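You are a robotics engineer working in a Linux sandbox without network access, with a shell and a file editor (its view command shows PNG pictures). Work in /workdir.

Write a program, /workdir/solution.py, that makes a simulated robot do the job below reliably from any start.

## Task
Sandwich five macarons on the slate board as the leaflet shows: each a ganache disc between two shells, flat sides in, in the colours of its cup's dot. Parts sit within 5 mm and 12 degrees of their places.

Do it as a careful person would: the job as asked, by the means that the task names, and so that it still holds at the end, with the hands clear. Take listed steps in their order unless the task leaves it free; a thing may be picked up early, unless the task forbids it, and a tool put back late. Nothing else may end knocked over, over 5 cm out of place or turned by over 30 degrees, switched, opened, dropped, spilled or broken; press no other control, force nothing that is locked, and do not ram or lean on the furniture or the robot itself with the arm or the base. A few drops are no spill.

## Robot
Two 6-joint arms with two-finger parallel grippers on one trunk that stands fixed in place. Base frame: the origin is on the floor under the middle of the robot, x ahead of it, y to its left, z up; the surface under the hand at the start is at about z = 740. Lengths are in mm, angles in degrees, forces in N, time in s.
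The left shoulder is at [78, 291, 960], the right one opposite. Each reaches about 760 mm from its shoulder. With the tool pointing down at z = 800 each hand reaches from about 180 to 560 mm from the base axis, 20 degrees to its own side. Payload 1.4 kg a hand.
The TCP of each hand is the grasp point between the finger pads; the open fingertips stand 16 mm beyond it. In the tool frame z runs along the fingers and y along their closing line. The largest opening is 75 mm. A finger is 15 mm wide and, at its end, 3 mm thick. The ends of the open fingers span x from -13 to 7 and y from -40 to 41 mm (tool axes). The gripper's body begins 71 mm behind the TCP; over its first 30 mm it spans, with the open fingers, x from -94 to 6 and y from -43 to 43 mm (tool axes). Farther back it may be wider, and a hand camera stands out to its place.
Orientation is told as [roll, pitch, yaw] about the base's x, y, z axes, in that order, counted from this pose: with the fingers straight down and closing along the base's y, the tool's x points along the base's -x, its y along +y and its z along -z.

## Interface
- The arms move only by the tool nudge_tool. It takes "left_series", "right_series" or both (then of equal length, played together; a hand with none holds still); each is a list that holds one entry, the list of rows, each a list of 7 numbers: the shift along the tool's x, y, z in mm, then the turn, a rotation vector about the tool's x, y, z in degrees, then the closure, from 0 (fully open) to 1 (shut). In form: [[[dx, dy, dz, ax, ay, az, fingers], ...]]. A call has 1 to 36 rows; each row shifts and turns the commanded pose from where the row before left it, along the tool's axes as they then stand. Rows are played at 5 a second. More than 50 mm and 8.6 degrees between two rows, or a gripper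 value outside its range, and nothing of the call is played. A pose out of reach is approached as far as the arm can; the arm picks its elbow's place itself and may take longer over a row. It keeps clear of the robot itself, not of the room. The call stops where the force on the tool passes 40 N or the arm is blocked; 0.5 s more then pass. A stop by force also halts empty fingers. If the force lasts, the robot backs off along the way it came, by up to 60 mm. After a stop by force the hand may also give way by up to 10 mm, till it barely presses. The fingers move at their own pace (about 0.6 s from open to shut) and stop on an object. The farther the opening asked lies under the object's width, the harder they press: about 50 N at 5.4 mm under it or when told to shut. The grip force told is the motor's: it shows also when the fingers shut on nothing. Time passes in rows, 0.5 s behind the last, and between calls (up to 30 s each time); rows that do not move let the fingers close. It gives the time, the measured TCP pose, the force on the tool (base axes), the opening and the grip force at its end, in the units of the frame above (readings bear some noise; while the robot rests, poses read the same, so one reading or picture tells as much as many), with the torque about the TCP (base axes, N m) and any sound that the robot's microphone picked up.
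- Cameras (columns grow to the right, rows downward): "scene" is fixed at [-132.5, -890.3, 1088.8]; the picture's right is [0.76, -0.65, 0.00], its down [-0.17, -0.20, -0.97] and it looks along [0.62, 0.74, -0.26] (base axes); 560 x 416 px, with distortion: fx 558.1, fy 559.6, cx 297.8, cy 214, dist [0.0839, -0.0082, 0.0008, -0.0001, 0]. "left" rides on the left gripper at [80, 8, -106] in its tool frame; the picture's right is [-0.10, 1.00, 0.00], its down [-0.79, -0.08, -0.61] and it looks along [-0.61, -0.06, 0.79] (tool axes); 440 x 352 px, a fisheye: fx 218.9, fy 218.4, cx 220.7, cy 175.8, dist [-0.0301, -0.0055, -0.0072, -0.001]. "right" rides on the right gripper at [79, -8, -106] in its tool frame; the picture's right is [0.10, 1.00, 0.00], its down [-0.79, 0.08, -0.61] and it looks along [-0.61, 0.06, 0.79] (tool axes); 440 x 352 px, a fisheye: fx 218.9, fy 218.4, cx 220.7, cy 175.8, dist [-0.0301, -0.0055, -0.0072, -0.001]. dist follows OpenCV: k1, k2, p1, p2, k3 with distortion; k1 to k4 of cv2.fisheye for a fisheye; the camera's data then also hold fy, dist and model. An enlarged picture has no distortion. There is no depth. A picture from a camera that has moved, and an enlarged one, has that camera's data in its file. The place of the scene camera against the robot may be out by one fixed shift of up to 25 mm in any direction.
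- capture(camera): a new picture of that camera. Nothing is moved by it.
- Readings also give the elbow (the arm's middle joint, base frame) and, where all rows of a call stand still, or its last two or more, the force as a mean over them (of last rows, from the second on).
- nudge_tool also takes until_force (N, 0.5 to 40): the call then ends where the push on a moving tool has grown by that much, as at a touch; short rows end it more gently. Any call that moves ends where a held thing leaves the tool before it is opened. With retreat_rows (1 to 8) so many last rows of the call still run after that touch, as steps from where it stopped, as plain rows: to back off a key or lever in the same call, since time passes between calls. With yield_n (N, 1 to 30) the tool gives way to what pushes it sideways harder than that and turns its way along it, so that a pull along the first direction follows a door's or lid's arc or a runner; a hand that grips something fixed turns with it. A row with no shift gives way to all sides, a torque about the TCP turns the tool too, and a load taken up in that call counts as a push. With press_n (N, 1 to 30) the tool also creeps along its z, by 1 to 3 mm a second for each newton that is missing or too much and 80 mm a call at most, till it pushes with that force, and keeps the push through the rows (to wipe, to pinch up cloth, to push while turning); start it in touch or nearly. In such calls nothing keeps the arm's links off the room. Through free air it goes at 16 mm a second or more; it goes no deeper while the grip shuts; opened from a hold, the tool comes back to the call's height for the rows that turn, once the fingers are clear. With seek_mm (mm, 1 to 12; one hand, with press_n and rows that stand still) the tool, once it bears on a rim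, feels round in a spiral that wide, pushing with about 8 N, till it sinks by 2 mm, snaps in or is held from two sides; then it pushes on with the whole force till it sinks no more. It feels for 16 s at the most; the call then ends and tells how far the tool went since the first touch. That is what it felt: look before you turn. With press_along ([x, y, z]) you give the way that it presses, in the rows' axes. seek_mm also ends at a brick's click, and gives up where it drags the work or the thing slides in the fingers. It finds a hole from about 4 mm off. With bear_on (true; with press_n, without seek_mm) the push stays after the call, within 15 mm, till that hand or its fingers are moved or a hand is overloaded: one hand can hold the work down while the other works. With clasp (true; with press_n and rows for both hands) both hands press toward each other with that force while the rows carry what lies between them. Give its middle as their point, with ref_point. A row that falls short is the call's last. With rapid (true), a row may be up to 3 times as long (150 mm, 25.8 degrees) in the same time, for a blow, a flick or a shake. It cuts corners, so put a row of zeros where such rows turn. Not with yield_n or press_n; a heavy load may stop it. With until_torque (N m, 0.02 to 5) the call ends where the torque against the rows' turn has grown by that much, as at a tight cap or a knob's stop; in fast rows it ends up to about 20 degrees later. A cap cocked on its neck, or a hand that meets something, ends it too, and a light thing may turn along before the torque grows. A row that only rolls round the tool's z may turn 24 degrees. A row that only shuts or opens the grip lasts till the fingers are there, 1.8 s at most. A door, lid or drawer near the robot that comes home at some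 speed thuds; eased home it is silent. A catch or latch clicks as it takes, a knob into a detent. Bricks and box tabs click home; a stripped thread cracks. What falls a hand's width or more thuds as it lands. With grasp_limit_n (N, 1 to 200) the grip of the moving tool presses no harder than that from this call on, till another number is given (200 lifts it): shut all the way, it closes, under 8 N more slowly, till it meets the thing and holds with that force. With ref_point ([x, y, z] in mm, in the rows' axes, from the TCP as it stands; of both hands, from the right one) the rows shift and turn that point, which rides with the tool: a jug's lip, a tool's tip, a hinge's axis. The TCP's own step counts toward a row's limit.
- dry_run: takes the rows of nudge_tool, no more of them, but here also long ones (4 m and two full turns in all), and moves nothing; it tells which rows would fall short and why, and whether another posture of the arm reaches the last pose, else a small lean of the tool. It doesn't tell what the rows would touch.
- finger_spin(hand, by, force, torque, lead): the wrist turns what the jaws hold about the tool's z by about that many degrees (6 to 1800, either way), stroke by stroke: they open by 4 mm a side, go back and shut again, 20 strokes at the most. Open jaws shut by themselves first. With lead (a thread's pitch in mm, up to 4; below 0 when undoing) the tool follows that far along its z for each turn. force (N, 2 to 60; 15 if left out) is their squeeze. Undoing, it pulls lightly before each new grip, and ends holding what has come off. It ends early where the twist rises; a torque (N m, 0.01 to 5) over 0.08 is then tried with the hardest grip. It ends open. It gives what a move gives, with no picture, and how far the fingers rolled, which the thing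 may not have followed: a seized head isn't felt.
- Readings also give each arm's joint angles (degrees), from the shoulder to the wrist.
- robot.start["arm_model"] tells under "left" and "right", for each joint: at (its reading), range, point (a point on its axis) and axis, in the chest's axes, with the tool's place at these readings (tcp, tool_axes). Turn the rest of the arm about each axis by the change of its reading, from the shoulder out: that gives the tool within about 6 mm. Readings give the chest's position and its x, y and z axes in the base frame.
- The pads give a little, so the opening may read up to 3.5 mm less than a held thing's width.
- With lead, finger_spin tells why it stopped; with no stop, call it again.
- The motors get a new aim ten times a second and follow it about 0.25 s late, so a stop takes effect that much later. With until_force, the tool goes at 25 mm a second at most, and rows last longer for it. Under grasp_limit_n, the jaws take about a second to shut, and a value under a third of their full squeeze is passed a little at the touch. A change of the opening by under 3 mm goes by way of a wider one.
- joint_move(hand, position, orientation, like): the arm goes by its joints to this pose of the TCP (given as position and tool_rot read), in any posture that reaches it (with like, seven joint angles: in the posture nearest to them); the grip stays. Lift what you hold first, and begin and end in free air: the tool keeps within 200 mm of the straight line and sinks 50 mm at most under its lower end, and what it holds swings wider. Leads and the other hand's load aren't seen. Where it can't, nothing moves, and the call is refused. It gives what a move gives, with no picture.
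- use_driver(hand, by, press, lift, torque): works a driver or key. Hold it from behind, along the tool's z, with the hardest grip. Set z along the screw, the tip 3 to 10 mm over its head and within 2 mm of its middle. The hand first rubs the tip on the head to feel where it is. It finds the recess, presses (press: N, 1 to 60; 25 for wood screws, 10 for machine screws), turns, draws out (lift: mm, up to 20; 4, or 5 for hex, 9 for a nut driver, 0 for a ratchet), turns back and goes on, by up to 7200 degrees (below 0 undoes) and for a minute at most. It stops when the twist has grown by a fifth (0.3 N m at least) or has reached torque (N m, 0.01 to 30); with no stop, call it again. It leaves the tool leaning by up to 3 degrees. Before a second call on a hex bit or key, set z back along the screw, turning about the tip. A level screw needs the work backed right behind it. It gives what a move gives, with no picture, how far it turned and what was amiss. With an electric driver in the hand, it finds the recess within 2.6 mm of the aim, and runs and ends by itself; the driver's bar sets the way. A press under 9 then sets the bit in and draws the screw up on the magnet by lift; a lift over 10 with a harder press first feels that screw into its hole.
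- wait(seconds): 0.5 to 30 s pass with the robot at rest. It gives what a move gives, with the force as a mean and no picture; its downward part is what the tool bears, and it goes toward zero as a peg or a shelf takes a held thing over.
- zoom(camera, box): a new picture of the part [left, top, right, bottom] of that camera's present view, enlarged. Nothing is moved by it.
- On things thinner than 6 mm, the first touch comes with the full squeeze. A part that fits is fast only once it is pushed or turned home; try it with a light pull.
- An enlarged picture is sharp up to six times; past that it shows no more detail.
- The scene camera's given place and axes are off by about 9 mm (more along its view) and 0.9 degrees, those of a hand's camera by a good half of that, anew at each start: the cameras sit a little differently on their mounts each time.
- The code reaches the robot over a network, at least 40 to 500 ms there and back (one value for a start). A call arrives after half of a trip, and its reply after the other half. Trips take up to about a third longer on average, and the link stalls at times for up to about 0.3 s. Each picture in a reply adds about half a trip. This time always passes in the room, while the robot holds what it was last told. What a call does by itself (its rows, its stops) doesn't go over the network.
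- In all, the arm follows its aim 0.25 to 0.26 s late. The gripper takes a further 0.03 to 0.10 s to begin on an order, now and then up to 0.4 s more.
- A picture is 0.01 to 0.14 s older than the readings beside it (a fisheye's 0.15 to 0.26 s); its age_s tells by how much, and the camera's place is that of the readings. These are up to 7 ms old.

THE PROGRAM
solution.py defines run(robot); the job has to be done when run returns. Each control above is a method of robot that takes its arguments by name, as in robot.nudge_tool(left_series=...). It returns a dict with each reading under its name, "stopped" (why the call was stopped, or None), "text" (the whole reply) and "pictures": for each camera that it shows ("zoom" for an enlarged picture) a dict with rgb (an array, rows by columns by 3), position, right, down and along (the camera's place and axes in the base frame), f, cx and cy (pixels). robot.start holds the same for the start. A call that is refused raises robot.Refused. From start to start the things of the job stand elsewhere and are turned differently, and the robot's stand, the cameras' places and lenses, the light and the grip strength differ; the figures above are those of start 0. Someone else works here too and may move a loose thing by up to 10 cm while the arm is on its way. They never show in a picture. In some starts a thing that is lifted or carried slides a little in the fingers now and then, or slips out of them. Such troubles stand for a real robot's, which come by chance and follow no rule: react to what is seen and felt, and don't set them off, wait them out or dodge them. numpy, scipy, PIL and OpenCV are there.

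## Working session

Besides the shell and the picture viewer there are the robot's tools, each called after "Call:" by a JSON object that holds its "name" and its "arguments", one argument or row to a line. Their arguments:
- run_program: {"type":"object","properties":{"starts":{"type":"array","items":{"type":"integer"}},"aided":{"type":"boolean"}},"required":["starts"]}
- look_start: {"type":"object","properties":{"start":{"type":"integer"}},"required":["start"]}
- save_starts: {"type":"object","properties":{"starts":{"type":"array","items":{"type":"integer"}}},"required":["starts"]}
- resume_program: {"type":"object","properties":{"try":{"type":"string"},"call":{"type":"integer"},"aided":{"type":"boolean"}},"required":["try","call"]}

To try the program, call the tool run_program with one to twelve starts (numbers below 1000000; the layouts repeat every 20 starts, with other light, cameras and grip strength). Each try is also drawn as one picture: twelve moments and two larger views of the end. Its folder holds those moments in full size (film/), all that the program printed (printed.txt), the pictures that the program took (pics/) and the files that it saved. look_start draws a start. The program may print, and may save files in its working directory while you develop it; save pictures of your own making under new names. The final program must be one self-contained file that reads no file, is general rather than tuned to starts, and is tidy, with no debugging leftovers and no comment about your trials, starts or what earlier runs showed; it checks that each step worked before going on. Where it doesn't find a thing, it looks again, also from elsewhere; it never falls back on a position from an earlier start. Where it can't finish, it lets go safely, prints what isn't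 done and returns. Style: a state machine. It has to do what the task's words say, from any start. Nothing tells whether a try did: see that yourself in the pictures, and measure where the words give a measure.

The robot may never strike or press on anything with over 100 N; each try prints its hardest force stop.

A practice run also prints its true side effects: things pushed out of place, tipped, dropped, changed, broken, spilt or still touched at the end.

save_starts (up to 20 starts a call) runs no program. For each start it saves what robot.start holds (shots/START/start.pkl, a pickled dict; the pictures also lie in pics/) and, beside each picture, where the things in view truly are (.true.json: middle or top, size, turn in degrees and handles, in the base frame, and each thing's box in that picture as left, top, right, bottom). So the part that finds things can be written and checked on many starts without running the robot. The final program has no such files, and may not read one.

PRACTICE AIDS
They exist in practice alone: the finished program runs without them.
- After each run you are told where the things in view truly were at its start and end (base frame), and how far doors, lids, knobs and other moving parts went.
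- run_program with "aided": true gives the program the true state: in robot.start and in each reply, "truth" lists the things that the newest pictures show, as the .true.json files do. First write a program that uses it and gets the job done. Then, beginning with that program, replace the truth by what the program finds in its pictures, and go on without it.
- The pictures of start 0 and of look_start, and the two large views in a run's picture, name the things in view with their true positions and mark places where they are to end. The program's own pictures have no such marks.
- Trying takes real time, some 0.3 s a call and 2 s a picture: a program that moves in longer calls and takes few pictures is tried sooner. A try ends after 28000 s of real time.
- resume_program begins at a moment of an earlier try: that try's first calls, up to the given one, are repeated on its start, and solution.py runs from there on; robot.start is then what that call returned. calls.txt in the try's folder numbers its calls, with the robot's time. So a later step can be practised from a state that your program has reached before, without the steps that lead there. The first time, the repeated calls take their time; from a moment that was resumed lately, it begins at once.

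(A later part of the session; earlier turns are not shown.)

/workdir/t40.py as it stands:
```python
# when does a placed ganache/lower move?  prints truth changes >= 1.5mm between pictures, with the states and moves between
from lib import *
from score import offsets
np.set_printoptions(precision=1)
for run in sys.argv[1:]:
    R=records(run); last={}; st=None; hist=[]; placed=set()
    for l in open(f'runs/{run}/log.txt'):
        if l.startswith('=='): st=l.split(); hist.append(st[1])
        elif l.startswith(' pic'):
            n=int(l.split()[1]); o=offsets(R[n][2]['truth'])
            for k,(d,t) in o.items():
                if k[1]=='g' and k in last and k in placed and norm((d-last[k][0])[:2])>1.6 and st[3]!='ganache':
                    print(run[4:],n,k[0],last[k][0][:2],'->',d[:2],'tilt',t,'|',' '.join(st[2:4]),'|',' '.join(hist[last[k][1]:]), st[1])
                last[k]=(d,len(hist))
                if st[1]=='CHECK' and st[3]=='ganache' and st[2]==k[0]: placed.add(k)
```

Call:
{"name": "run_program", "arguments": {
  "starts": [8,48,51,54,55,43,56,53,52,40,46,49],
  "aided": true
}}

```text
start 8: the program ran to its end; ended at 545 s after 400 calls; force stops 0; side effects: none; picture: runs/018_start8/film.png
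truly, at the start (base frame, mm): slate board middle [312.0, -147.0, 749.0], turned -71.0 degrees; green shell middle [467.0, 145.0, 749.0], turned 83.0 degrees; chocolate ganache disc middle [297.0, -542.0, 748.0], turned -90.0 degrees; green shell middle [476.0, 212.0, 749.0], turned -97.0 degrees; yellow shell middle [268.0, 170.0, 749.0], turned 83.0 degrees; mango ganache disc middle [228.0, -490.0, 748.0], turned -94.0 degrees; yellow shell middle [276.0, 237.0, 749.0], turned -97.0 degrees; purple shell middle [401.0, 153.0, 749.0], turned 83.0 degrees; vanilla ganache disc middle [230.0, -542.0, 748.0], turned -90.0 degrees; purple shell middle [409.0, 221.0, 749.0], turned -97.0 degrees; brown shell middle [534.0, 136.0, 749.0], turned 83.0 degrees; caramel ganache disc middle [364.0, -476.0, 748.0], turned -90.0 degrees; brown shell middle [542.0, 204.0, 749.0], turned -97.0 degrees; blue shell middle [334.0, 161.0, 749.0], turned 83.0 degrees; raspberry ganache disc middle [297.0, -476.0, 748.0], turned -90.0 degrees; blue shell middle [343.0, 229.0, 749.0], turned -97.0 degrees
truly, at the end (base frame, mm): slate board middle [312.0, -147.0, 749.0], turned -71.0 degrees; green shell middle [283.0, -18.0, 759.0], turned 19.0 degrees; chocolate ganache disc middle [283.0, -18.0, 768.0], turned 6.0 degrees; green shell middle [283.0, -19.0, 778.0], turned -140.0 degrees; yellow shell middle [304.0, -81.0, 759.0], turned 60.0 degrees; mango ganache disc middle [306.0, -82.0, 768.0], turned 10.0 degrees; yellow shell middle [304.0, -80.0, 778.0], turned -108.0 degrees; purple shell middle [325.0, -143.0, 759.0], turned 46.0 degrees; vanilla ganache disc middle [327.0, -141.0, 768.0], turned 23.0 degrees; purple shell middle [325.0, -144.0, 778.0], turned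 -143.0 degrees; brown shell middle [346.0, -206.0, 759.0], turned 24.0 degrees; caramel ganache disc middle [347.0, -206.0, 768.0], turned -42.0 degrees; brown shell middle [345.0, -206.0, 778.0], turned -163.0 degrees; blue shell middle [366.0, -268.0, 759.0], turned 31.0 degrees; raspberry ganache disc middle [367.0, -268.0, 768.0], turned -49.0 degrees; blue shell middle [369.0, -269.0, 778.0], turned -161.0 degrees

start 48: the program ran to its end; ended at 521 s after 384 calls; force stops 0; side effects: none; picture: runs/018_start48/film.png
truly, at the start (base frame, mm): slate board middle [312.0, -147.0, 749.0], turned -71.0 degrees; green shell middle [467.0, 145.0, 749.0], turned 83.0 degrees; chocolate ganache disc middle [297.0, -542.0, 748.0], turned -90.0 degrees; green shell middle [476.0, 212.0, 749.0], turned -97.0 degrees; yellow shell middle [268.0, 170.0, 749.0], turned 83.0 degrees; mango ganache disc middle [228.0, -490.0, 748.0], turned -94.0 degrees; yellow shell middle [276.0, 237.0, 749.0], turned -97.0 degrees; purple shell middle [401.0, 153.0, 749.0], turned 83.0 degrees; vanilla ganache disc middle [230.0, -542.0, 748.0], turned -90.0 degrees; purple shell middle [409.0, 221.0, 749.0], turned -97.0 degrees; brown shell middle [534.0, 136.0, 749.0], turned 83.0 degrees; caramel ganache disc middle [364.0, -476.0, 748.0], turned -90.0 degrees; brown shell middle [542.0, 204.0, 749.0], turned -97.0 degrees; blue shell middle [334.0, 161.0, 749.0], turned 83.0 degrees; raspberry ganache disc middle [297.0, -476.0, 748.0], turned -90.0 degrees; blue shell middle [343.0, 229.0, 749.0], turned -97.0 degrees
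truly, at the end (base frame, mm): slate board middle [312.0, -147.0, 749.0], turned -71.0 degrees; green shell middle [283.0, -18.0, 759.0], turned 19.0 degrees; chocolate ganache disc middle [284.0, -15.0, 768.0], turned 6.0 degrees; green shell middle [284.0, -18.0, 778.0], turned -140.0 degrees; yellow shell middle [304.0, -81.0, 759.0], turned 56.0 degrees; mango ganache disc middle [304.0, -79.0, 768.0], turned 9.0 degrees; yellow shell middle [304.0, -80.0, 778.0], turned -107.0 degrees; purple shell middle [325.0, -143.0, 759.0], turned 46.0 degrees; vanilla ganache disc middle [326.0, -141.0, 768.0], turned 24.0 degrees; purple shell middle [324.0, -142.0, 778.0], turned -143.0 degrees; brown shell middle [346.0, -206.0, 759.0], turned 26.0 degrees; caramel ganache disc middle [348.0, -205.0, 768.0], turned -42.0 degrees; brown shell middle [345.0, -204.0, 778.0], turned -162.0 degrees; blue shell middle [366.0, -268.0, 759.0], turned 30.0 degrees; raspberry ganache disc middle [367.0, -269.0, 768.0], turned -49.0 degrees; blue shell middle [366.0, -269.0, 778.0], turned -162.0 degrees

start 51: the program ran to its end; ended at 785 s after 547 calls; force stops 0; side effects: none; picture: runs/018_start51/film.png
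truly, at the start (base frame, mm): slate board middle [387.0, -198.0, 749.0], turned -78.0 degrees; green shell middle [478.0, 139.0, 749.0], turned 81.0 degrees; chocolate ganache disc middle [468.0, -533.0, 748.0], turned -84.0 degrees; green shell middle [489.0, 206.0, 749.0], turned -99.0 degrees; yellow shell middle [279.0, 171.0, 749.0], turned 81.0 degrees; mango ganache disc middle [377.0, -467.0, 748.0], turned -111.0 degrees; yellow shell middle [275.0, 247.0, 749.0], turned 57.0 degrees; purple shell middle [412.0, 150.0, 749.0], turned 81.0 degrees; vanilla ganache disc middle [403.0, -558.0, 748.0], turned -27.0 degrees; purple shell middle [422.0, 217.0, 749.0], turned -99.0 degrees; brown shell middle [544.0, 129.0, 749.0], turned 81.0 degrees; caramel ganache disc middle [527.0, -460.0, 748.0], turned -84.0 degrees; brown shell middle [555.0, 196.0, 749.0], turned -99.0 degrees; blue shell middle [346.0, 160.0, 749.0], turned 81.0 degrees; raspberry ganache disc middle [461.0, -467.0, 748.0], turned -84.0 degrees; blue shell middle [356.0, 227.0, 749.0], turned -99.0 degrees
truly, at the end (base frame, mm): slate board middle [387.0, -199.0, 749.0], turned -78.0 degrees; green shell middle [373.0, -67.0, 759.0], turned 53.0 degrees; chocolate ganache disc middle [372.0, -67.0, 768.0], turned -20.0 degrees; green shell middle [374.0, -68.0, 778.0], turned -136.0 degrees; yellow shell middle [386.0, -131.0, 759.0], turned 43.0 degrees; mango ganache disc middle [387.0, -131.0, 768.0], turned -59.0 degrees; yellow shell middle [387.0, -131.0, 778.0], turned 57.0 degrees; purple shell middle [399.0, -196.0, 759.0], turned 46.0 degrees; vanilla ganache disc middle [401.0, -194.0, 768.0], turned 27.0 degrees; purple shell middle [401.0, -196.0, 778.0], turned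 167.0 degrees; brown shell middle [413.0, -261.0, 759.0], turned -11.0 degrees; caramel ganache disc middle [411.0, -261.0, 768.0], turned -59.0 degrees; brown shell middle [413.0, -261.0, 778.0], turned 156.0 degrees; blue shell middle [426.0, -325.0, 759.0], turned 18.0 degrees; raspberry ganache disc middle [427.0, -325.0, 768.0], turned -66.0 degrees; blue shell middle [427.0, -326.0, 778.0], turned 148.0 degrees

start 54: the program ran to its end; ended at 1020 s after 565 calls; force stops 0; side effects: none; picture: runs/018_start54/film.png
truly, at the start (base frame, mm): slate board middle [451.0, -194.0, 749.0], turned -79.0 degrees; green shell middle [615.0, 77.0, 749.0], turned 91.0 degrees; chocolate ganache disc middle [433.0, -571.0, 748.0], turned 142.0 degrees; green shell middle [614.0, 145.0, 749.0], turned -89.0 degrees; yellow shell middle [415.0, 73.0, 749.0], turned 91.0 degrees; mango ganache disc middle [361.0, -491.0, 748.0], turned -87.0 degrees; yellow shell middle [413.0, 141.0, 749.0], turned -89.0 degrees; purple shell middle [548.0, 75.0, 749.0], turned 91.0 degrees; vanilla ganache disc middle [364.0, -557.0, 748.0], turned -87.0 degrees; purple shell middle [547.0, 143.0, 749.0], turned -89.0 degrees; brown shell middle [682.0, 78.0, 749.0], turned 91.0 degrees; caramel ganache disc middle [495.0, -485.0, 748.0], turned -87.0 degrees; brown shell middle [681.0, 146.0, 749.0], turned -89.0 degrees; blue shell middle [482.0, 74.0, 749.0], turned 91.0 degrees; raspberry ganache disc middle [428.0, -488.0, 748.0], turned -87.0 degrees; blue shell middle [480.0, 142.0, 749.0], turned -89.0 degrees
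truly, at the end (base frame, mm): slate board middle [451.0, -194.0, 749.0], turned -79.0 degrees; green shell middle [439.0, -62.0, 759.0], turned 94.0 degrees; chocolate ganache disc middle [440.0, -61.0, 768.0], turned -146.0 degrees; green shell middle [439.0, -62.0, 778.0], turned -121.0 degrees; yellow shell middle [451.0, -127.0, 759.0], turned 69.0 degrees; mango ganache disc middle [455.0, -126.0, 768.0], turned -30.0 degrees; yellow shell middle [452.0, -129.0, 778.0], turned -117.0 degrees; purple shell middle [464.0, -191.0, 759.0], turned 66.0 degrees; vanilla ganache disc middle [467.0, -190.0, 768.0], turned -29.0 degrees; purple shell middle [464.0, -191.0, 778.0], turned -137.0 degrees; brown shell middle [478.0, -256.0, 759.0], turned 23.0 degrees; caramel ganache disc middle [478.0, -256.0, 768.0], turned -57.0 degrees; brown shell middle [478.0, -257.0, 778.0], turned -123.0 degrees; blue shell middle [490.0, -321.0, 759.0], turned 43.0 degrees; raspberry ganache disc middle [491.0, -321.0, 768.0], turned -61.0 degrees; blue shell middle [491.0, -323.0, 778.0], turned -154.0 degrees

start 55: the program ran to its end; ended at 783 s after 473 calls; force stops 0; side effects: none; picture: runs/018_start55/film.png
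truly, at the start (base frame, mm): slate board middle [474.0, -255.0, 749.0], turned -91.0 degrees; green shell middle [602.0, 44.0, 749.0], turned 92.0 degrees; chocolate ganache disc middle [512.0, -638.0, 748.0], turned -92.0 degrees; green shell middle [600.0, 112.0, 749.0], turned -88.0 degrees; yellow shell middle [402.0, 37.0, 749.0], turned 92.0 degrees; mango ganache disc middle [453.0, -554.0, 748.0], turned 163.0 degrees; yellow shell middle [399.0, 105.0, 749.0], turned -88.0 degrees; purple shell middle [535.0, 42.0, 749.0], turned 92.0 degrees; vanilla ganache disc middle [445.0, -636.0, 748.0], turned -92.0 degrees; purple shell middle [533.0, 110.0, 749.0], turned -88.0 degrees; brown shell middle [669.0, 47.0, 749.0], turned 92.0 degrees; caramel ganache disc middle [582.0, -575.0, 748.0], turned -92.0 degrees; brown shell middle [667.0, 115.0, 749.0], turned -88.0 degrees; blue shell middle [469.0, 39.0, 749.0], turned 92.0 degrees; raspberry ganache disc middle [515.0, -572.0, 748.0], turned -92.0 degrees; blue shell middle [466.0, 107.0, 749.0], turned -88.0 degrees
truly, at the end (base frame, mm): slate board middle [475.0, -254.0, 749.0], turned -91.0 degrees; green shell middle [491.0, -122.0, 759.0], turned 55.0 degrees; chocolate ganache disc middle [490.0, -123.0, 768.0], turned -32.0 degrees; green shell middle [490.0, -123.0, 778.0], turned -138.0 degrees; yellow shell middle [489.0, -188.0, 759.0], turned 61.0 degrees; mango ganache disc middle [489.0, -188.0, 768.0], turned -149.0 degrees; yellow shell middle [489.0, -190.0, 778.0], turned -122.0 degrees; purple shell middle [488.0, -255.0, 759.0], turned 63.0 degrees; purple shell middle [487.0, -255.0, 778.0], turned -144.0 degrees; brown shell middle [487.0, -321.0, 759.0], turned 28.0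 degrees; caramel ganache disc middle [487.0, -322.0, 768.0], turned -66.0 degrees; brown shell middle [486.0, -321.0, 778.0], turned -159.0 degrees; blue shell middle [485.0, -387.0, 759.0], turned 68.0 degrees; raspberry ganache disc middle [485.0, -386.0, 768.0], turned -73.0 degrees; blue shell middle [485.0, -388.0, 778.0], turned -146.0 degrees; ganache tray middle [514.0, -605.0, 744.0], turned -92.0 degrees

start 43: the program ran to its end; ended at 845 s after 496 calls; force stops 0; side effects: none; picture: runs/018_start43/film.png
truly, at the start (base frame, mm): slate board middle [432.0, -184.0, 749.0], turned 83.0 degrees; green shell middle [617.0, 113.0, 749.0], turned 99.0 degrees; chocolate ganache disc middle [448.0, -533.0, 748.0], turned -101.0 degrees; green shell middle [607.0, 180.0, 749.0], turned -81.0 degrees; yellow shell middle [418.0, 83.0, 749.0], turned 99.0 degrees; mango ganache disc middle [394.0, -456.0, 748.0], turned -101.0 degrees; yellow shell middle [408.0, 150.0, 749.0], turned -81.0 degrees; purple shell middle [551.0, 103.0, 749.0], turned 99.0 degrees; vanilla ganache disc middle [382.0, -521.0, 748.0], turned -101.0 degrees; purple shell middle [540.0, 170.0, 749.0], turned -81.0 degrees; brown shell middle [683.0, 123.0, 749.0], turned 99.0 degrees; caramel ganache disc middle [526.0, -480.0, 748.0], turned -101.0 degrees; brown shell middle [673.0, 190.0, 749.0], turned -81.0 degrees; blue shell middle [484.0, 93.0, 749.0], turned 99.0 degrees; raspberry ganache disc middle [467.0, -479.0, 748.0], turned 78.0 degrees; blue shell middle [459.0, 170.0, 749.0], turned 96.0 degrees
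truly, at the end (base frame, mm): slate board middle [432.0, -184.0, 749.0], turned 83.0 degrees; green shell middle [404.0, -314.0, 759.0], turned 38.0 degrees; chocolate ganache disc middle [406.0, -313.0, 768.0], turned -72.0 degrees; green shell middle [404.0, -314.0, 778.0], turned -119.0 degrees; yellow shell middle [411.0, -249.0, 759.0], turned 59.0 degrees; mango ganache disc middle [412.0, -248.0, 768.0], turned -70.0 degrees; yellow shell middle [412.0, -247.0, 778.0], turned -126.0 degrees; purple shell middle [419.0, -183.0, 759.0], turned 62.0 degrees; vanilla ganache disc middle [419.0, -183.0, 768.0], turned -49.0 degrees; purple shell middle [420.0, -182.0, 778.0], turned -125.0 degrees; brown shell middle [427.0, -117.0, 759.0], turned 64.0 degrees; caramel ganache disc middle [427.0, -117.0, 768.0], turned -53.0 degrees; brown shell middle [426.0, -117.0, 778.0], turned -122.0 degrees; blue shell middle [434.0, -52.0, 759.0], turned 81.0 degrees; raspberry ganache disc middle [434.0, -50.0, 768.0], turned 164.0 degrees; blue shell middle [435.0, -52.0, 778.0], turned 71.0 degrees

start 56: the program ran to its end; ended at 589 s after 405 calls; force stops 0; side effects: none; picture: runs/018_start56/film.png
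truly, at the start (base frame, mm): slate board middle [329.0, -208.0, 749.0], turned -98.0 degrees; green shell middle [444.0, 96.0, 749.0], turned 87.0 degrees; chocolate ganache disc middle [470.0, -567.0, 748.0], turned -80.0 degrees; green shell middle [447.0, 164.0, 749.0], turned -93.0 degrees; yellow shell middle [243.0, 106.0, 749.0], turned 87.0 degrees; mango ganache disc middle [382.0, -501.0, 748.0], turned 39.0 degrees; yellow shell middle [246.0, 174.0, 749.0], turned -93.0 degrees; purple shell middle [377.0, 99.0, 749.0], turned 87.0 degrees; vanilla ganache disc middle [404.0, -578.0, 748.0], turned -80.0 degrees; purple shell middle [373.0, 172.0, 749.0], turned 10.0 degrees; brown shell middle [511.0, 93.0, 749.0], turned 87.0 degrees; caramel ganache disc middle [525.0, -491.0, 748.0], turned -80.0 degrees; brown shell middle [514.0, 160.0, 749.0], turned -93.0 degrees; blue shell middle [310.0, 102.0, 749.0], turned 87.0 degrees; raspberry ganache disc middle [459.0, -502.0, 748.0], turned -80.0 degrees; blue shell middle [313.0, 170.0, 749.0], turned -93.0 degrees
truly, at the end (base frame, mm): slate board middle [329.0, -208.0, 749.0], turned -98.0 degrees; green shell middle [361.0, -80.0, 759.0], turned 93.0 degrees; chocolate ganache disc middle [361.0, -81.0, 768.0], turned -12.0 degrees; green shell middle [361.0, -80.0, 778.0], turned -125.0 degrees; yellow shell middle [352.0, -145.0, 759.0], turned 45.0 degrees; mango ganache disc middle [350.0, -144.0, 768.0], turned 98.0 degrees; yellow shell middle [350.0, -146.0, 778.0], turned -157.0 degrees; purple shell middle [342.0, -210.0, 759.0], turned 39.0 degrees; purple shell middle [341.0, -211.0, 778.0], turned -29.0 degrees; brown shell middle [333.0, -276.0, 759.0], turned -10.0 degrees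; caramel ganache disc middle [333.0, -275.0, 768.0], turned -69.0 degrees; brown shell middle [334.0, -277.0, 778.0], turned 178.0 degrees; blue shell middle [323.0, -341.0, 759.0], turned 20.0 degrees; raspberry ganache disc middle [323.0, -341.0, 768.0], turned -78.0 degrees; blue shell middle [323.0, -342.0, 778.0], turned -164.0 degrees; folded t-shirt middle [98.0, 535.0, 771.0], turned -89.0 degrees

start 53: the program ran to its end; ended at 609 s after 394 calls; force stops 0; side effects: none; picture: runs/018_start53/film.png
truly, at the start (base frame, mm): slate board middle [339.0, -118.0, 749.0], turned -87.0 degrees; green shell middle [418.0, 216.0, 749.0], turned 86.0 degrees; chocolate ganache disc middle [424.0, -485.0, 748.0], turned -93.0 degrees; green shell middle [422.0, 301.0, 749.0], turned 63.0 degrees; yellow shell middle [218.0, 229.0, 749.0], turned 86.0 degrees; mango ganache disc middle [361.0, -415.0, 748.0], turned -93.0 degrees; yellow shell middle [222.0, 297.0, 749.0], turned -94.0 degrees; purple shell middle [351.0, 221.0, 749.0], turned 86.0 degrees; vanilla ganache disc middle [357.0, -481.0, 748.0], turned -93.0 degrees; purple shell middle [356.0, 288.0, 749.0], turned -94.0 degrees; brown shell middle [485.0, 212.0, 749.0], turned 86.0 degrees; caramel ganache disc middle [494.0, -422.0, 748.0], turned -93.0 degrees; brown shell middle [490.0, 280.0, 749.0], turned -94.0 degrees; blue shell middle [285.0, 225.0, 749.0], turned 86.0 degrees; raspberry ganache disc middle [428.0, -419.0, 748.0], turned -93.0 degrees; blue shell middle [289.0, 293.0, 749.0], turned -94.0 degrees
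truly, at the end (base frame, mm): slate board middle [339.0, -118.0, 749.0], turned -87.0 degrees; green shell middle [345.0, 15.0, 759.0], turned 54.0 degrees; chocolate ganache disc middle [344.0, 15.0, 768.0], turned -18.0 degrees; green shell middle [345.0, 14.0, 778.0], turned 17.0 degrees; yellow shell middle [348.0, -51.0, 759.0], turned 60.0 degrees; mango ganache disc middle [347.0, -50.0, 768.0], turned -31.0 degrees; yellow shell middle [348.0, -53.0, 778.0], turned 158.0 degrees; purple shell middle [352.0, -118.0, 759.0], turned 47.0 degrees; vanilla ganache disc middle [354.0, -117.0, 768.0], turned -29.0 degrees; purple shell middle [353.0, -119.0, 778.0], turned -146.0 degrees; brown shell middle [355.0, -183.0, 759.0], turned 25.0 degrees; caramel ganache disc middle [357.0, -185.0, 768.0], turned -56.0 degrees; brown shell middle [356.0, -186.0, 778.0], turned -149.0 degrees; blue shell middle [359.0, -249.0, 759.0], turned 28.0 degrees; raspberry ganache disc middle [358.0, -249.0, 768.0], turned -66.0 degrees; blue shell middle [359.0, -250.0, 778.0], turned 132.0 degrees

start 52: the program ran to its end; ended at 657 s after 451 calls; force stops 0; side effects: none; picture: runs/018_start52/film.png
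truly, at the start (base frame, mm): slate board middle [367.0, -222.0, 749.0], turned -87.0 degrees; green shell middle [434.0, 97.0, 749.0], turned 91.0 degrees; chocolate ganache disc middle [428.0, -575.0, 748.0], turned -104.0 degrees; green shell middle [433.0, 165.0, 749.0], turned -89.0 degrees; yellow shell middle [233.0, 92.0, 749.0], turned 91.0 degrees; mango ganache disc middle [363.0, -485.0, 748.0], turned -136.0 degrees; yellow shell middle [232.0, 160.0, 749.0], turned -89.0 degrees; purple shell middle [367.0, 95.0, 749.0], turned 91.0 degrees; vanilla ganache disc middle [363.0, -558.0, 748.0], turned -104.0 degrees; purple shell middle [366.0, 163.0, 749.0], turned -89.0 degrees; brown shell middle [501.0, 98.0, 749.0], turned 91.0 degrees; caramel ganache disc middle [512.0, -518.0, 748.0], turned -58.0 degrees; brown shell middle [500.0, 166.0, 749.0], turned -89.0 degrees; blue shell middle [300.0, 94.0, 749.0], turned 91.0 degrees; raspberry ganache disc middle [444.0, -511.0, 748.0], turned -104.0 degrees; blue shell middle [299.0, 161.0, 749.0], turned -89.0 degrees
truly, at the end (base frame, mm): slate board middle [368.0, -221.0, 749.0], turned -87.0 degrees; green shell middle [373.0, -89.0, 759.0], turned 80.0 degrees; chocolate ganache disc middle [373.0, -88.0, 768.0], turned -32.0 degrees; green shell middle [374.0, -89.0, 778.0], turned -121.0 degrees; yellow shell middle [377.0, -155.0, 759.0], turned 110.0 degrees; mango ganache disc middle [380.0, -153.0, 768.0], turned -78.0 degrees; yellow shell middle [379.0, -154.0, 778.0], turned -110.0 degrees; purple shell middle [381.0, -221.0, 759.0], turned 54.0 degrees; vanilla ganache disc middle [382.0, -220.0, 768.0], turned -48.0 degrees; purple shell middle [383.0, -221.0, 778.0],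 turned -132.0 degrees; brown shell middle [384.0, -287.0, 759.0], turned -1.0 degrees; caramel ganache disc middle [384.0, -286.0, 768.0], turned -30.0 degrees; brown shell middle [386.0, -288.0, 778.0], turned -158.0 degrees; blue shell middle [388.0, -353.0, 759.0], turned 21.0 degrees; raspberry ganache disc middle [388.0, -353.0, 768.0], turned -85.0 degrees; blue shell middle [390.0, -354.0, 778.0], turned -158.0 degrees

start 40: the program ran to its end; ended at 681 s after 484 calls; force stops 0; side effects: none; picture: runs/018_start40/film.png
truly, at the start (base frame, mm): slate board middle [382.0, -238.0, 749.0], turned -107.0 degrees; green shell middle [515.0, 88.0, 749.0], turned 85.0 degrees; chocolate ganache disc middle [464.0, -582.0, 748.0], turned -105.0 degrees; green shell middle [522.0, 156.0, 749.0], turned -95.0 degrees; yellow shell middle [315.0, 108.0, 749.0], turned 85.0 degrees; mango ganache disc middle [401.0, -506.0, 748.0], turned -103.0 degrees; yellow shell middle [322.0, 175.0, 749.0], turned -95.0 degrees; purple shell middle [449.0, 95.0, 749.0], turned 85.0 degrees; vanilla ganache disc middle [399.0, -564.0, 748.0], turned -105.0 degrees; purple shell middle [455.0, 162.0, 749.0], turned -95.0 degrees; brown shell middle [582.0, 82.0, 749.0], turned 85.0 degrees; caramel ganache disc middle [546.0, -535.0, 748.0], turned -105.0 degrees; brown shell middle [589.0, 150.0, 749.0], turned -95.0 degrees; blue shell middle [382.0, 101.0, 749.0], turned 85.0 degrees; raspberry ganache disc middle [481.0, -518.0, 748.0], turned -105.0 degrees; blue shell middle [388.0, 169.0, 749.0], turned -95.0 degrees
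truly, at the end (base frame, mm): slate board middle [382.0, -238.0, 749.0], turned -107.0 degrees; green shell middle [433.0, -115.0, 759.0], turned 92.0 degrees; chocolate ganache disc middle [433.0, -114.0, 768.0], turned -50.0 degrees; green shell middle [434.0, -114.0, 778.0], turned -125.0 degrees; yellow shell middle [414.0, -178.0, 759.0], turned 45.0 degrees; mango ganache disc middle [415.0, -178.0, 768.0], turned -53.0 degrees; yellow shell middle [414.0, -178.0, 778.0], turned -139.0 degrees; purple shell middle [395.0, -242.0, 759.0], turned 50.0 degrees; vanilla ganache disc middle [398.0, -241.0, 768.0], turned -57.0 degrees; purple shell middle [396.0, -240.0, 778.0], turned -161.0 degrees; brown shell middle [375.0, -304.0, 759.0], turned 69.0 degrees; caramel ganache disc middle [375.0, -305.0, 768.0], turned -49.0 degrees; brown shell middle [378.0, -304.0, 778.0], turned -179.0 degrees; blue shell middle [356.0, -367.0, 759.0], turned 20.0 degrees; raspberry ganache disc middle [354.0, -366.0, 768.0], turned -86.0 degrees; blue shell middle [355.0, -368.0, 778.0], turned -164.0 degrees

start 46: the program ran to its end; ended at 564 s after 414 calls; force stops 0; side effects: none; picture: runs/018_start46/film.png
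truly, at the start (base frame, mm): slate board middle [322.0, -170.0, 749.0], turned 106.0 degrees; green shell middle [547.0, 88.0, 749.0], turned 94.0 degrees; chocolate ganache disc middle [421.0, -598.0, 748.0], turned -91.0 degrees; green shell middle [543.0, 156.0, 749.0], turned -86.0 degrees; yellow shell middle [347.0, 75.0, 749.0], turned 94.0 degrees; mango ganache disc middle [356.0, -530.0, 748.0], turned -91.0 degrees; yellow shell middle [342.0, 143.0, 749.0], turned -86.0 degrees; purple shell middle [481.0, 84.0, 749.0], turned 94.0 degrees; vanilla ganache disc middle [354.0, -596.0, 748.0], turned -91.0 degrees; purple shell middle [476.0, 152.0, 749.0], turned -86.0 degrees; brown shell middle [614.0, 93.0, 749.0], turned 94.0 degrees; caramel ganache disc middle [486.0, -523.0, 748.0], turned 11.0 degrees; brown shell middle [610.0, 161.0, 749.0], turned -86.0 degrees; blue shell middle [414.0, 79.0, 749.0], turned 94.0 degrees; raspberry ganache disc middle [429.0, -523.0, 748.0], turned 90.0 degrees; blue shell middle [409.0, 147.0, 749.0], turned -86.0 degrees
truly, at the end (base frame, mm): slate board middle [322.0, -170.0, 749.0], turned 106.0 degrees; green shell middle [347.0, -300.0, 759.0], turned 19.0 degrees; chocolate ganache disc middle [347.0, -300.0, 768.0], turned -51.0 degrees; green shell middle [347.0, -300.0, 778.0], turned -165.0 degrees; yellow shell middle [328.0, -236.0, 759.0], turned 70.0 degrees; mango ganache disc middle [329.0, -237.0, 768.0], turned -39.0 degrees; yellow shell middle [330.0, -237.0, 778.0], turned -130.0 degrees; purple shell middle [310.0, -173.0, 759.0], turned 25.0 degrees; vanilla ganache disc middle [312.0, -171.0, 768.0], turned 0.0 degrees; purple shell middle [310.0, -175.0, 778.0], turned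 -131.0 degrees; brown shell middle [292.0, -110.0, 759.0], turned 37.0 degrees; caramel ganache disc middle [292.0, -109.0, 768.0], turned 81.0 degrees; brown shell middle [293.0, -110.0, 778.0], turned -150.0 degrees; blue shell middle [273.0, -46.0, 759.0], turned 51.0 degrees; raspberry ganache disc middle [273.0, -47.0, 768.0], turned -170.0 degrees; blue shell middle [273.0, -47.0, 778.0], turned -138.0 degrees

start 49: the program ran to its end; ended at 1157 s after 697 calls; force stops 0; side effects: none; picture: runs/018_start49/film.png
truly, at the start (base frame, mm): slate board middle [433.0, -241.0, 749.0], turned -106.0 degrees; green shell middle [583.0, 113.0, 749.0], turned 86.0 degrees; chocolate ganache disc middle [544.0, -563.0, 748.0], turned -88.0 degrees; green shell middle [588.0, 181.0, 749.0], turned -94.0 degrees; yellow shell middle [383.0, 128.0, 749.0], turned 86.0 degrees; mango ganache disc middle [475.0, -499.0, 748.0], turned -88.0 degrees; yellow shell middle [388.0, 196.0, 749.0], turned -94.0 degrees; purple shell middle [516.0, 118.0, 749.0], turned 86.0 degrees; vanilla ganache disc middle [477.0, -565.0, 748.0], turned -88.0 degrees; purple shell middle [521.0, 186.0, 749.0], turned -94.0 degrees; brown shell middle [650.0, 108.0, 749.0], turned 86.0 degrees; caramel ganache disc middle [608.0, -495.0, 748.0], turned -88.0 degrees; brown shell middle [655.0, 176.0, 749.0], turned -94.0 degrees; blue shell middle [449.0, 123.0, 749.0], turned 86.0 degrees; raspberry ganache disc middle [542.0, -497.0, 748.0], turned -88.0 degrees; blue shell middle [454.0, 191.0, 749.0], turned -94.0 degrees
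truly, at the end (base frame, mm): slate board middle [433.0, -241.0, 749.0], turned -106.0 degrees; green shell middle [482.0, -117.0, 759.0], turned 69.0 degrees; chocolate ganache disc middle [484.0, -116.0, 768.0], turned -33.0 degrees; green shell middle [482.0, -114.0, 778.0], turned -142.0 degrees; yellow shell middle [464.0, -180.0, 759.0], turned 50.0 degrees; mango ganache disc middle [466.0, -180.0, 768.0], turned -41.0 degrees; yellow shell middle [464.0, -179.0, 778.0], turned -148.0 degrees; purple shell middle [446.0, -244.0, 759.0], turned 35.0 degrees; vanilla ganache disc middle [447.0, -243.0, 768.0], turned -48.0 degrees; purple shell middle [447.0, -245.0, 778.0], turned -126.0 degrees; brown shell middle [428.0, -308.0, 759.0], turned 38.0 degrees; caramel ganache disc middle [429.0, -307.0, 768.0], turned -114.0 degrees; brown shell middle [428.0, -308.0, 778.0], turned -135.0 degrees; blue shell middle [410.0, -371.0, 759.0], turned 34.0 degrees; raspberry ganache disc middle [412.0, -371.0, 768.0], turned -79.0 degrees; blue shell middle [411.0, -373.0, 778.0], turned -143.0 degrees
```

```bash
cd /workdir; ls runs/018_start8 runs/018_start8/film; R=$(ls runs | grep ^018); python3 score.py $R; for r in $R; do echo $r $(grep '^==' runs/$r/log.txt | awk '{print $2}' | sort | uniq -c | awk '{printf "%s:%s ",$2,$1}') $(cat runs/$r/printed.txt | head -3); done
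```

```text
runs/018_start8:
calls.txt
film
film.png
log.txt
pics
printed.txt
rec.pkl
solution.py

runs/018_start8/film:
00_0s.png
01_24s.png
02_68s.png
03_92s.png
04_114s.png
05_142s.png
06_184s.png
07_233s.png
08_289s.png
09_363s.png
10_456s.png
11_545s.png
start40  l2.8>0.9 g0.9>1.8 u3.6>1.8 | l1.8>0.9 g0.9>1.1 u0.9>0.9 | l0.9>0.1 g2.3>3.2 u2.2>2.2 | l1.2>1.2 g0.6>0.6 u2.6>2.6 | l2.2>1.2 g3.2>3.2 u1.3>1.3
start43  l2.6>1.6 g3.5>3.5 u1.6>1.6 | l1.2>1.2 g1.4>1.4 u1.7>1.7 | l1.5>0.8 g0.8>0.8 u1.4>1.4 | l1.3>0.4 g0.4>0.4 u0.7>0.7 | l3.2>1.0 g1.5>1.5 u0.7>0.7
start46  l0.8>1.7 g1.7>1.7 u1.7>1.7 | l1.4>1.4 g1.8>1.8 u2.8>2.8 | l1.7>1.2 g4.0>4.0 u1.6>1.6 | l1.2>1.2 g1.7>1.7 u2.2>2.2 | l0.9>0.9 g0.4>0.4 u0.4>0.4
start48  l0.3>1.2 g3.6>3.6 u2.2>2.2 | l0.8>1.1 g1.4>1.4 u0.8>0.8 | l1.6>0.5 g2.0>2.0 u1.0>1.0 | l1.3>1.0 g0.7>1.7 u1.6>1.6 | l2.4>1.8 g1.8>1.8 u2.4>2.4
start49  l2.3>0.9 g5.0>2.5 u3.9>3.9 | l1.7>1.3 g2.2>2.2 u2.3>2.3 | l0.7>0.7 g2.0>2.0 u1.1>1.1 | l0.3>0.3 g1.7>1.7 u0.3>0.3 | l0.6>0.7 g2.5>2.5 u2.0>2.0
start51  l1.3>0.3 g0.8>0.8 u1.5>1.5 | l0.8>0.8 g0.8>0.8 u0.8>0.8 | l1.2>1.2 g2.3>2.3 u0.8>0.8 | l1.0>1.0 g2.9>2.9 u1.0>1.0 | l1.7>1.7 g0.7>0.7 u0.9>0.9
start52  l0.8>1.7 g1.6>1.6 u0.8>0.8 | l1.2>1.2 g2.0>2.4 u1.0>1.0 | l1.8>0.9 g1.5>0.6 u1.7>1.7 | l0.8>1.2 g1.0>1.0 u2.1>2.1 | l1.0>1.0 g1.0>1.0 u2.5>2.5
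start53  l1.6>0.7 g1.6>1.6 u0.8>0.8 | l1.1>1.1 g1.7>2.5 u1.9>1.9 | l2.5>0.9 g2.0>1.5 u1.8>1.8 | l1.9>1.0 g1.1>2.1 u2.8>2.8 | l1.0>0.4 g2.4>1.4 u1.0>1.0
start54  l1.6>0.2 g1.3>1.3 u0.2>0.2 | l1.5>0.8 g3.4>3.4 u2.4>2.4 | l0.9>0.5 g3.1>3.1 u0.5>0.5 | l0.3>1.2 g1.2>1.2 u1.4>1.4 | l4.4>0.6 g1.6>1.6 u2.5>2.5
start55  l0.8>0.3 g1.1>1.1 u1.1>1.1 | l1.7>0.7 g0.7>0.7 u1.9>1.9 | l1.9>0.9 g1.7>1.7 u1.7>1.7 | l0.8>0.8 g1.8>1.8 u1.6>1.6 | l2.2>1.4 g1.2>1.2 u2.1>2.1
start56  l0.9>0.9 g1.1>1.9 u0.9>0.9 | l0.7>0.7 g1.6>1.6 u2.1>2.1 | l0.4>0.4 g0.6>0.6 u1.8>1.8 | l1.4>0.8 g0.3>0.3 u1.9>1.9 | l1.1>1.1 g1.1>1.1 u1.7>1.7
start8   l1.4>1.2 g1.2>1.2 u1.7>1.7 | l1.1>1.1 g1.9>3.3 u0.8>0.8 | l0.9>0.5 g2.8>2.8 u1.4>1.4 | l3.0>1.0 g1.0>1.2 u1.6>1.6 | l3.2>1.8 g0.9>0.9 u2.0>2.0
018_start40 AIM:19 APPROACH:21 CARRY:19 CHECK:24 CHOOSE:27 CLOSE_IN:27 GRASP:20 INSPECT:6 RELEASE:19 SEEK_PART:1 SET_DOWN:27 SURVEY:1 WIND_UP:1
018_start43 AIM:21 APPROACH:23 CARRY:21 CHECK:26 CHOOSE:29 CLOSE_IN:23 GRASP:23 INSPECT:6 RELEASE:21 SET_DOWN:23 SURVEY:1 WIND_UP:1
018_start46 AIM:18 APPROACH:19 CARRY:18 CHECK:23 CHOOSE:25 CLOSE_IN:18 GRASP:18 INSPECT:6 RELEASE:18 SEEK_PART:1 SET_DOWN:18 SURVEY:1 WIND_UP:1
018_start48 AIM:16 APPROACH:16 CARRY:16 CHECK:21 CHOOSE:22 CLOSE_IN:19 GRASP:16 INSPECT:6 RELEASE:16 SET_DOWN:19 SURVEY:1 WIND_UP:1
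018_start49 AIM:26 APPROACH:35 CARRY:28 CHECK:31 CHOOSE:41 CLOSE_IN:33 GRASP:35 INSPECT:6 RELEASE:26 SEEK_PART:5 SET_DOWN:33 SURVEY:1 WIND_UP:1
018_start51 AIM:23 APPROACH:27 CARRY:24 CHECK:28 CHOOSE:33 CLOSE_IN:26 GRASP:25 INSPECT:6 RELEASE:22 SEEK_PART:3 SET_DOWN:26 SURVEY:1 SWAP:1 TURN_BACK:1 WIND_UP:1
018_start52 AIM:18 APPROACH:20 CARRY:18 CHECK:23 CHOOSE:26 CLOSE_IN:24 GRASP:18 INSPECT:6 RELEASE:18 SEEK_PART:2 SET_DOWN:24 SURVEY:1 WIND_UP:1
018_start53 AIM:16 APPROACH:16 CARRY:16 CHECK:21 CHOOSE:22 CLOSE_IN:21 GRASP:16 INSPECT:6 RELEASE:16 SET_DOWN:21 SURVEY:1 WIND_UP:1
018_start54 AIM:22 APPROACH:24 CARRY:23 CHECK:27 CHOOSE:30 CLOSE_IN:25 GRASP:24 INSPECT:6 RELEASE:22 SEEK_PART:2 SET_DOWN:25 SURVEY:2 WIND_UP:1
018_start55 AIM:20 APPROACH:22 CARRY:20 CHECK:25 CHOOSE:28 CLOSE_IN:23 GRASP:22 INSPECT:6 RELEASE:20 SET_DOWN:23 SURVEY:1 WIND_UP:1
018_start56 AIM:17 APPROACH:19 CARRY:18 CHECK:22 CHOOSE:25 CLOSE_IN:19 GRASP:18 INSPECT:6 RELEASE:17 SEEK_PART:2 SET_DOWN:19 SURVEY:1 WIND_UP:1
018_start8 AIM:17 APPROACH:17 CARRY:17 CHECK:22 CHOOSE:23 CLOSE_IN:20 GRASP:17 INSPECT:6 RELEASE:17 SET_DOWN:20 SURVEY:1 WIND_UP:1
```

```bash
cd /workdir && cat t42.py; R=$(ls runs | grep ^018); python3 t42.py $R; python3 t49.py ganache $R;  python3 t49.py upper $R; python3 t40.py $R
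```

```text
# 'below' and 'check' and 'rests' errors vs truth, per colour
from lib import *
import re,collections
from score import nums
D=collections.defaultdict(list)
for run in sys.argv[1:]:
    st=None
    for l in open(f'runs/{run}/log.txt'):
        if l.startswith('=='): st=l.split()
        elif l.startswith(('  below','  check','  rests')) and 'TRUE' in l and 'array' in l:
            a=re.search(r'\[(.*?)\]',l); t=re.search(r'array\(\[(.*?)\]',l)
            e=nums(a.group(1)); t=nums(t.group(1))
            if len(e)==3 and norm(t[:2])<15 and norm(e[:2])<15:
                D[l.split()[0],st[3],st[2] if st[3]=='ganache' or l.startswith('  below') and st[3]=='upper' else ''].append(np.r_[e-t,norm(t[:2])])
for k in sorted(D):
    d=np.array(D[k]); r=np.linalg.norm(d[:,:2],axis=1); print(k,len(d),'err mean',d[:,:3].mean(0),'rms %.2f max %.1f'%(np.sqrt((r**2).mean()),r.max()),'true off rms %.2f max %.1f'%(np.sqrt((d[:,3]**2).mean()),d[:,3].max()))
('below', 'ganache', 'caramel') 12 err mean [0.9 0.4 0.6] rms 1.31 max 2.2 true off rms 1.23 max 1.9
('below', 'ganache', 'chocolate') 14 err mean [0.5 0.3 0.6] rms 1.14 max 1.9 true off rms 1.59 max 2.7
('below', 'ganache', 'mango') 12 err mean [0.3 0.4 0.7] rms 1.12 max 1.8 true off rms 1.19 max 1.8
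('below', 'ganache', 'raspberry') 12 err mean [1.2 0.7 0.5] rms 1.87 max 3.1 true off rms 1.71 max 3.1
('below', 'ganache', 'vanilla') 12 err mean [0.7 0.5 0.5] rms 1.25 max 2.0 true off rms 1.27 max 1.8
('below', 'upper', 'blue') 12 err mean [0.5 0.1 0.5] rms 1.22 max 1.7 true off rms 1.71 max 3.2
('below', 'upper', 'brown') 12 err mean [0.  0.2 0.5] rms 0.99 max 1.6 true off rms 1.40 max 2.9
('below', 'upper', 'green') 14 err mean [ 0.  -0.   0.2] rms 0.97 max 1.6 true off rms 1.83 max 3.6
('below', 'upper', 'purple') 12 err mean [-0.3  0.1  0.6] rms 0.96 max 1.9 true off rms 2.22 max 4.0
('below', 'upper', 'yellow') 12 err mean [ 0.2 -0.1  0.5] rms 1.15 max 1.8 true off rms 1.68 max 3.4
('check', 'ganache', 'caramel') 12 err mean [-0.1  0.   0.6] rms 0.82 max 1.6 true off rms 1.40 max 2.9
('check', 'ganache', 'chocolate') 15 err mean [0.1 0.2 0.3] rms 1.07 max 1.8 true off rms 2.33 max 4.9
('check', 'ganache', 'mango') 12 err mean [-0.1 -0.2  0.5] rms 0.84 max 1.6 true off rms 1.79 max 3.4
('check', 'ganache', 'raspberry') 12 err mean [0.1 0.1 0.6] rms 1.00 max 1.5 true off rms 1.71 max 3.2
('check', 'ganache', 'vanilla') 12 err mean [-0.3 -0.   0.7] rms 0.83 max 1.8 true off rms 2.27 max 4.0
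('check', 'lower', '') 62 err mean [0.6 0.1 0.3] rms 1.24 max 2.2 true off rms 1.64 max 4.4
('check', 'upper', '') 121 err mean [ 0.1  0.1 -0.3] rms 0.98 max 1.9 true off rms 1.75 max 3.8
('rests', 'ganache', 'caramel') 16 err mean [-0.   0.1  0.6] rms 1.24 max 1.7 true off rms 1.55 max 2.9
('rests', 'ganache', 'chocolate') 16 err mean [ 0.  -0.3  0.4] rms 1.33 max 2.2 true off rms 2.74 max 4.9
('rests', 'ganache', 'mango') 20 err mean [-0.4  0.3  0.5] rms 0.97 max 1.7 true off rms 2.13 max 4.5
('rests', 'ganache', 'raspberry') 16 err mean [0.8 0.4 0.2] rms 1.47 max 2.6 true off rms 1.83 max 3.4
('rests', 'ganache', 'vanilla') 15 err mean [-1.  -0.3  0.9] rms 1.28 max 1.9 true off rms 2.44 max 3.7
('rests', 'lower', '') 72 err mean [ 0.5 -0.  -0.1] rms 1.51 max 4.3 true off rms 2.04 max 7.3
('rests', 'upper', '') 104 err mean [-0.2  0.4  5.2] rms 1.51 max 4.3 true off rms 1.69 max 3.8
018_start55 caramel shift [-0.9 -2. ] rest [ 0.7  0.2 -0.4] -> [-0.3 -1.8  0.6] tipz [769.4 765.3 764.7] F [ 1.   4.  11.6]
62 shift sd [0.2 0.4] F [2.1 6.3 9.9] final rms 1.9651397389367473 rest rms 1.937032982216242
018_start52 yellow shift [2.2 0.1] rest [-1.  -0.6  0.4] -> [1.  0.4 0.4] tipz [775.8 773.8] F [0.4 1.7]
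61 shift sd [0.5 0.4] F [0.1 0.9 2.1] final rms 1.7693659140225682 rest rms 1.7042377268175342
start53 307 caramel [ 1.1 -0.8] -> [ 2.1 -2.8] tilt 0 | brown upper | SET_DOWN SET_DOWN
```

```bash
cd /workdir && for r in 49 51 54 56 52; do echo "-- $r"; grep '^==' runs/018_start$r/log.txt | awk '{s=$2; if(s=="CHOOSE"){printf "\n"} else if(s=="APPROACH"){printf "%s %s: ",$3,$4} else printf "%s ",tolower(substr(s,1,6))}' | grep -v ": grasp carry aim close_ set_do releas check $" ; done
```

```text
-- 49
survey 
green lower: grasp 
green lower: grasp carry aim close_ set_do close_ set_do close_ set_do releas check 
raspberry ganache: grasp carry seek_p 
raspberry ganache: grasp carry seek_p 
raspberry ganache: grasp carry aim close_ set_do close_ set_do releas check 
chocolate ganache: grasp carry aim close_ set_do close_ set_do close_ set_do releas check 
caramel ganache: grasp seek_p 
caramel ganache: grasp 
caramel ganache: grasp 
green upper: grasp carry aim close_ set_do close_ set_do close_ set_do releas check 
yellow upper: grasp seek_p 
purple upper: grasp 
purple upper: grasp seek_p 
inspec check 
inspec check 
inspec check 
inspec check 
inspec check 
inspec wind_u 
-- 51
survey 
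yellow lower: grasp carry aim close_ set_do close_ set_do close_ set_do releas check swap 
yellow upper: grasp seek_p 
yellow upper: grasp carry seek_p 
yellow upper: grasp 
brown lower: seek_p 
vanilla ganache: grasp carry aim close_ set_do close_ set_do releas check 
caramel ganache: grasp carry aim close_ set_do close_ set_do releas check 
green upper: grasp carry aim turn_b carry aim close_ set_do releas check 
chocolate ganache: check 
inspec check 
inspec check 
inspec check 
inspec check 
inspec check 
inspec wind_u 
-- 54
survey survey 
brown lower: grasp carry aim close_ set_do releas check seek_p 
mango ganache: grasp carry aim close_ set_do close_ set_do close_ set_do releas check 
caramel ganache: grasp carry aim close_ set_do close_ set_do releas check 
green upper: grasp carry seek_p 
brown upper: grasp 
inspec check 
inspec check 
inspec check 
inspec check 
inspec check 
inspec wind_u 
-- 56
survey 
purple lower: seek_p 
vanilla ganache: grasp carry aim close_ set_do close_ set_do releas check 
yellow upper: grasp carry seek_p 
green upper: grasp carry aim close_ set_do close_ set_do releas check 
inspec check 
inspec check 
inspec check 
inspec check 
inspec check 
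inspec wind_u 
-- 52
survey 
green lower: grasp carry aim close_ set_do close_ set_do close_ set_do releas check 
blue lower: grasp carry aim close_ set_do close_ set_do releas check 
mango ganache: grasp carry aim close_ set_do close_ set_do close_ set_do releas check 
raspberry ganache: grasp carry aim close_ set_do close_ set_do releas check 
blue upper: seek_p 
blue upper: seek_p 
inspec check 
inspec check 
inspec check 
inspec check 
inspec check 
inspec wind_u 
```

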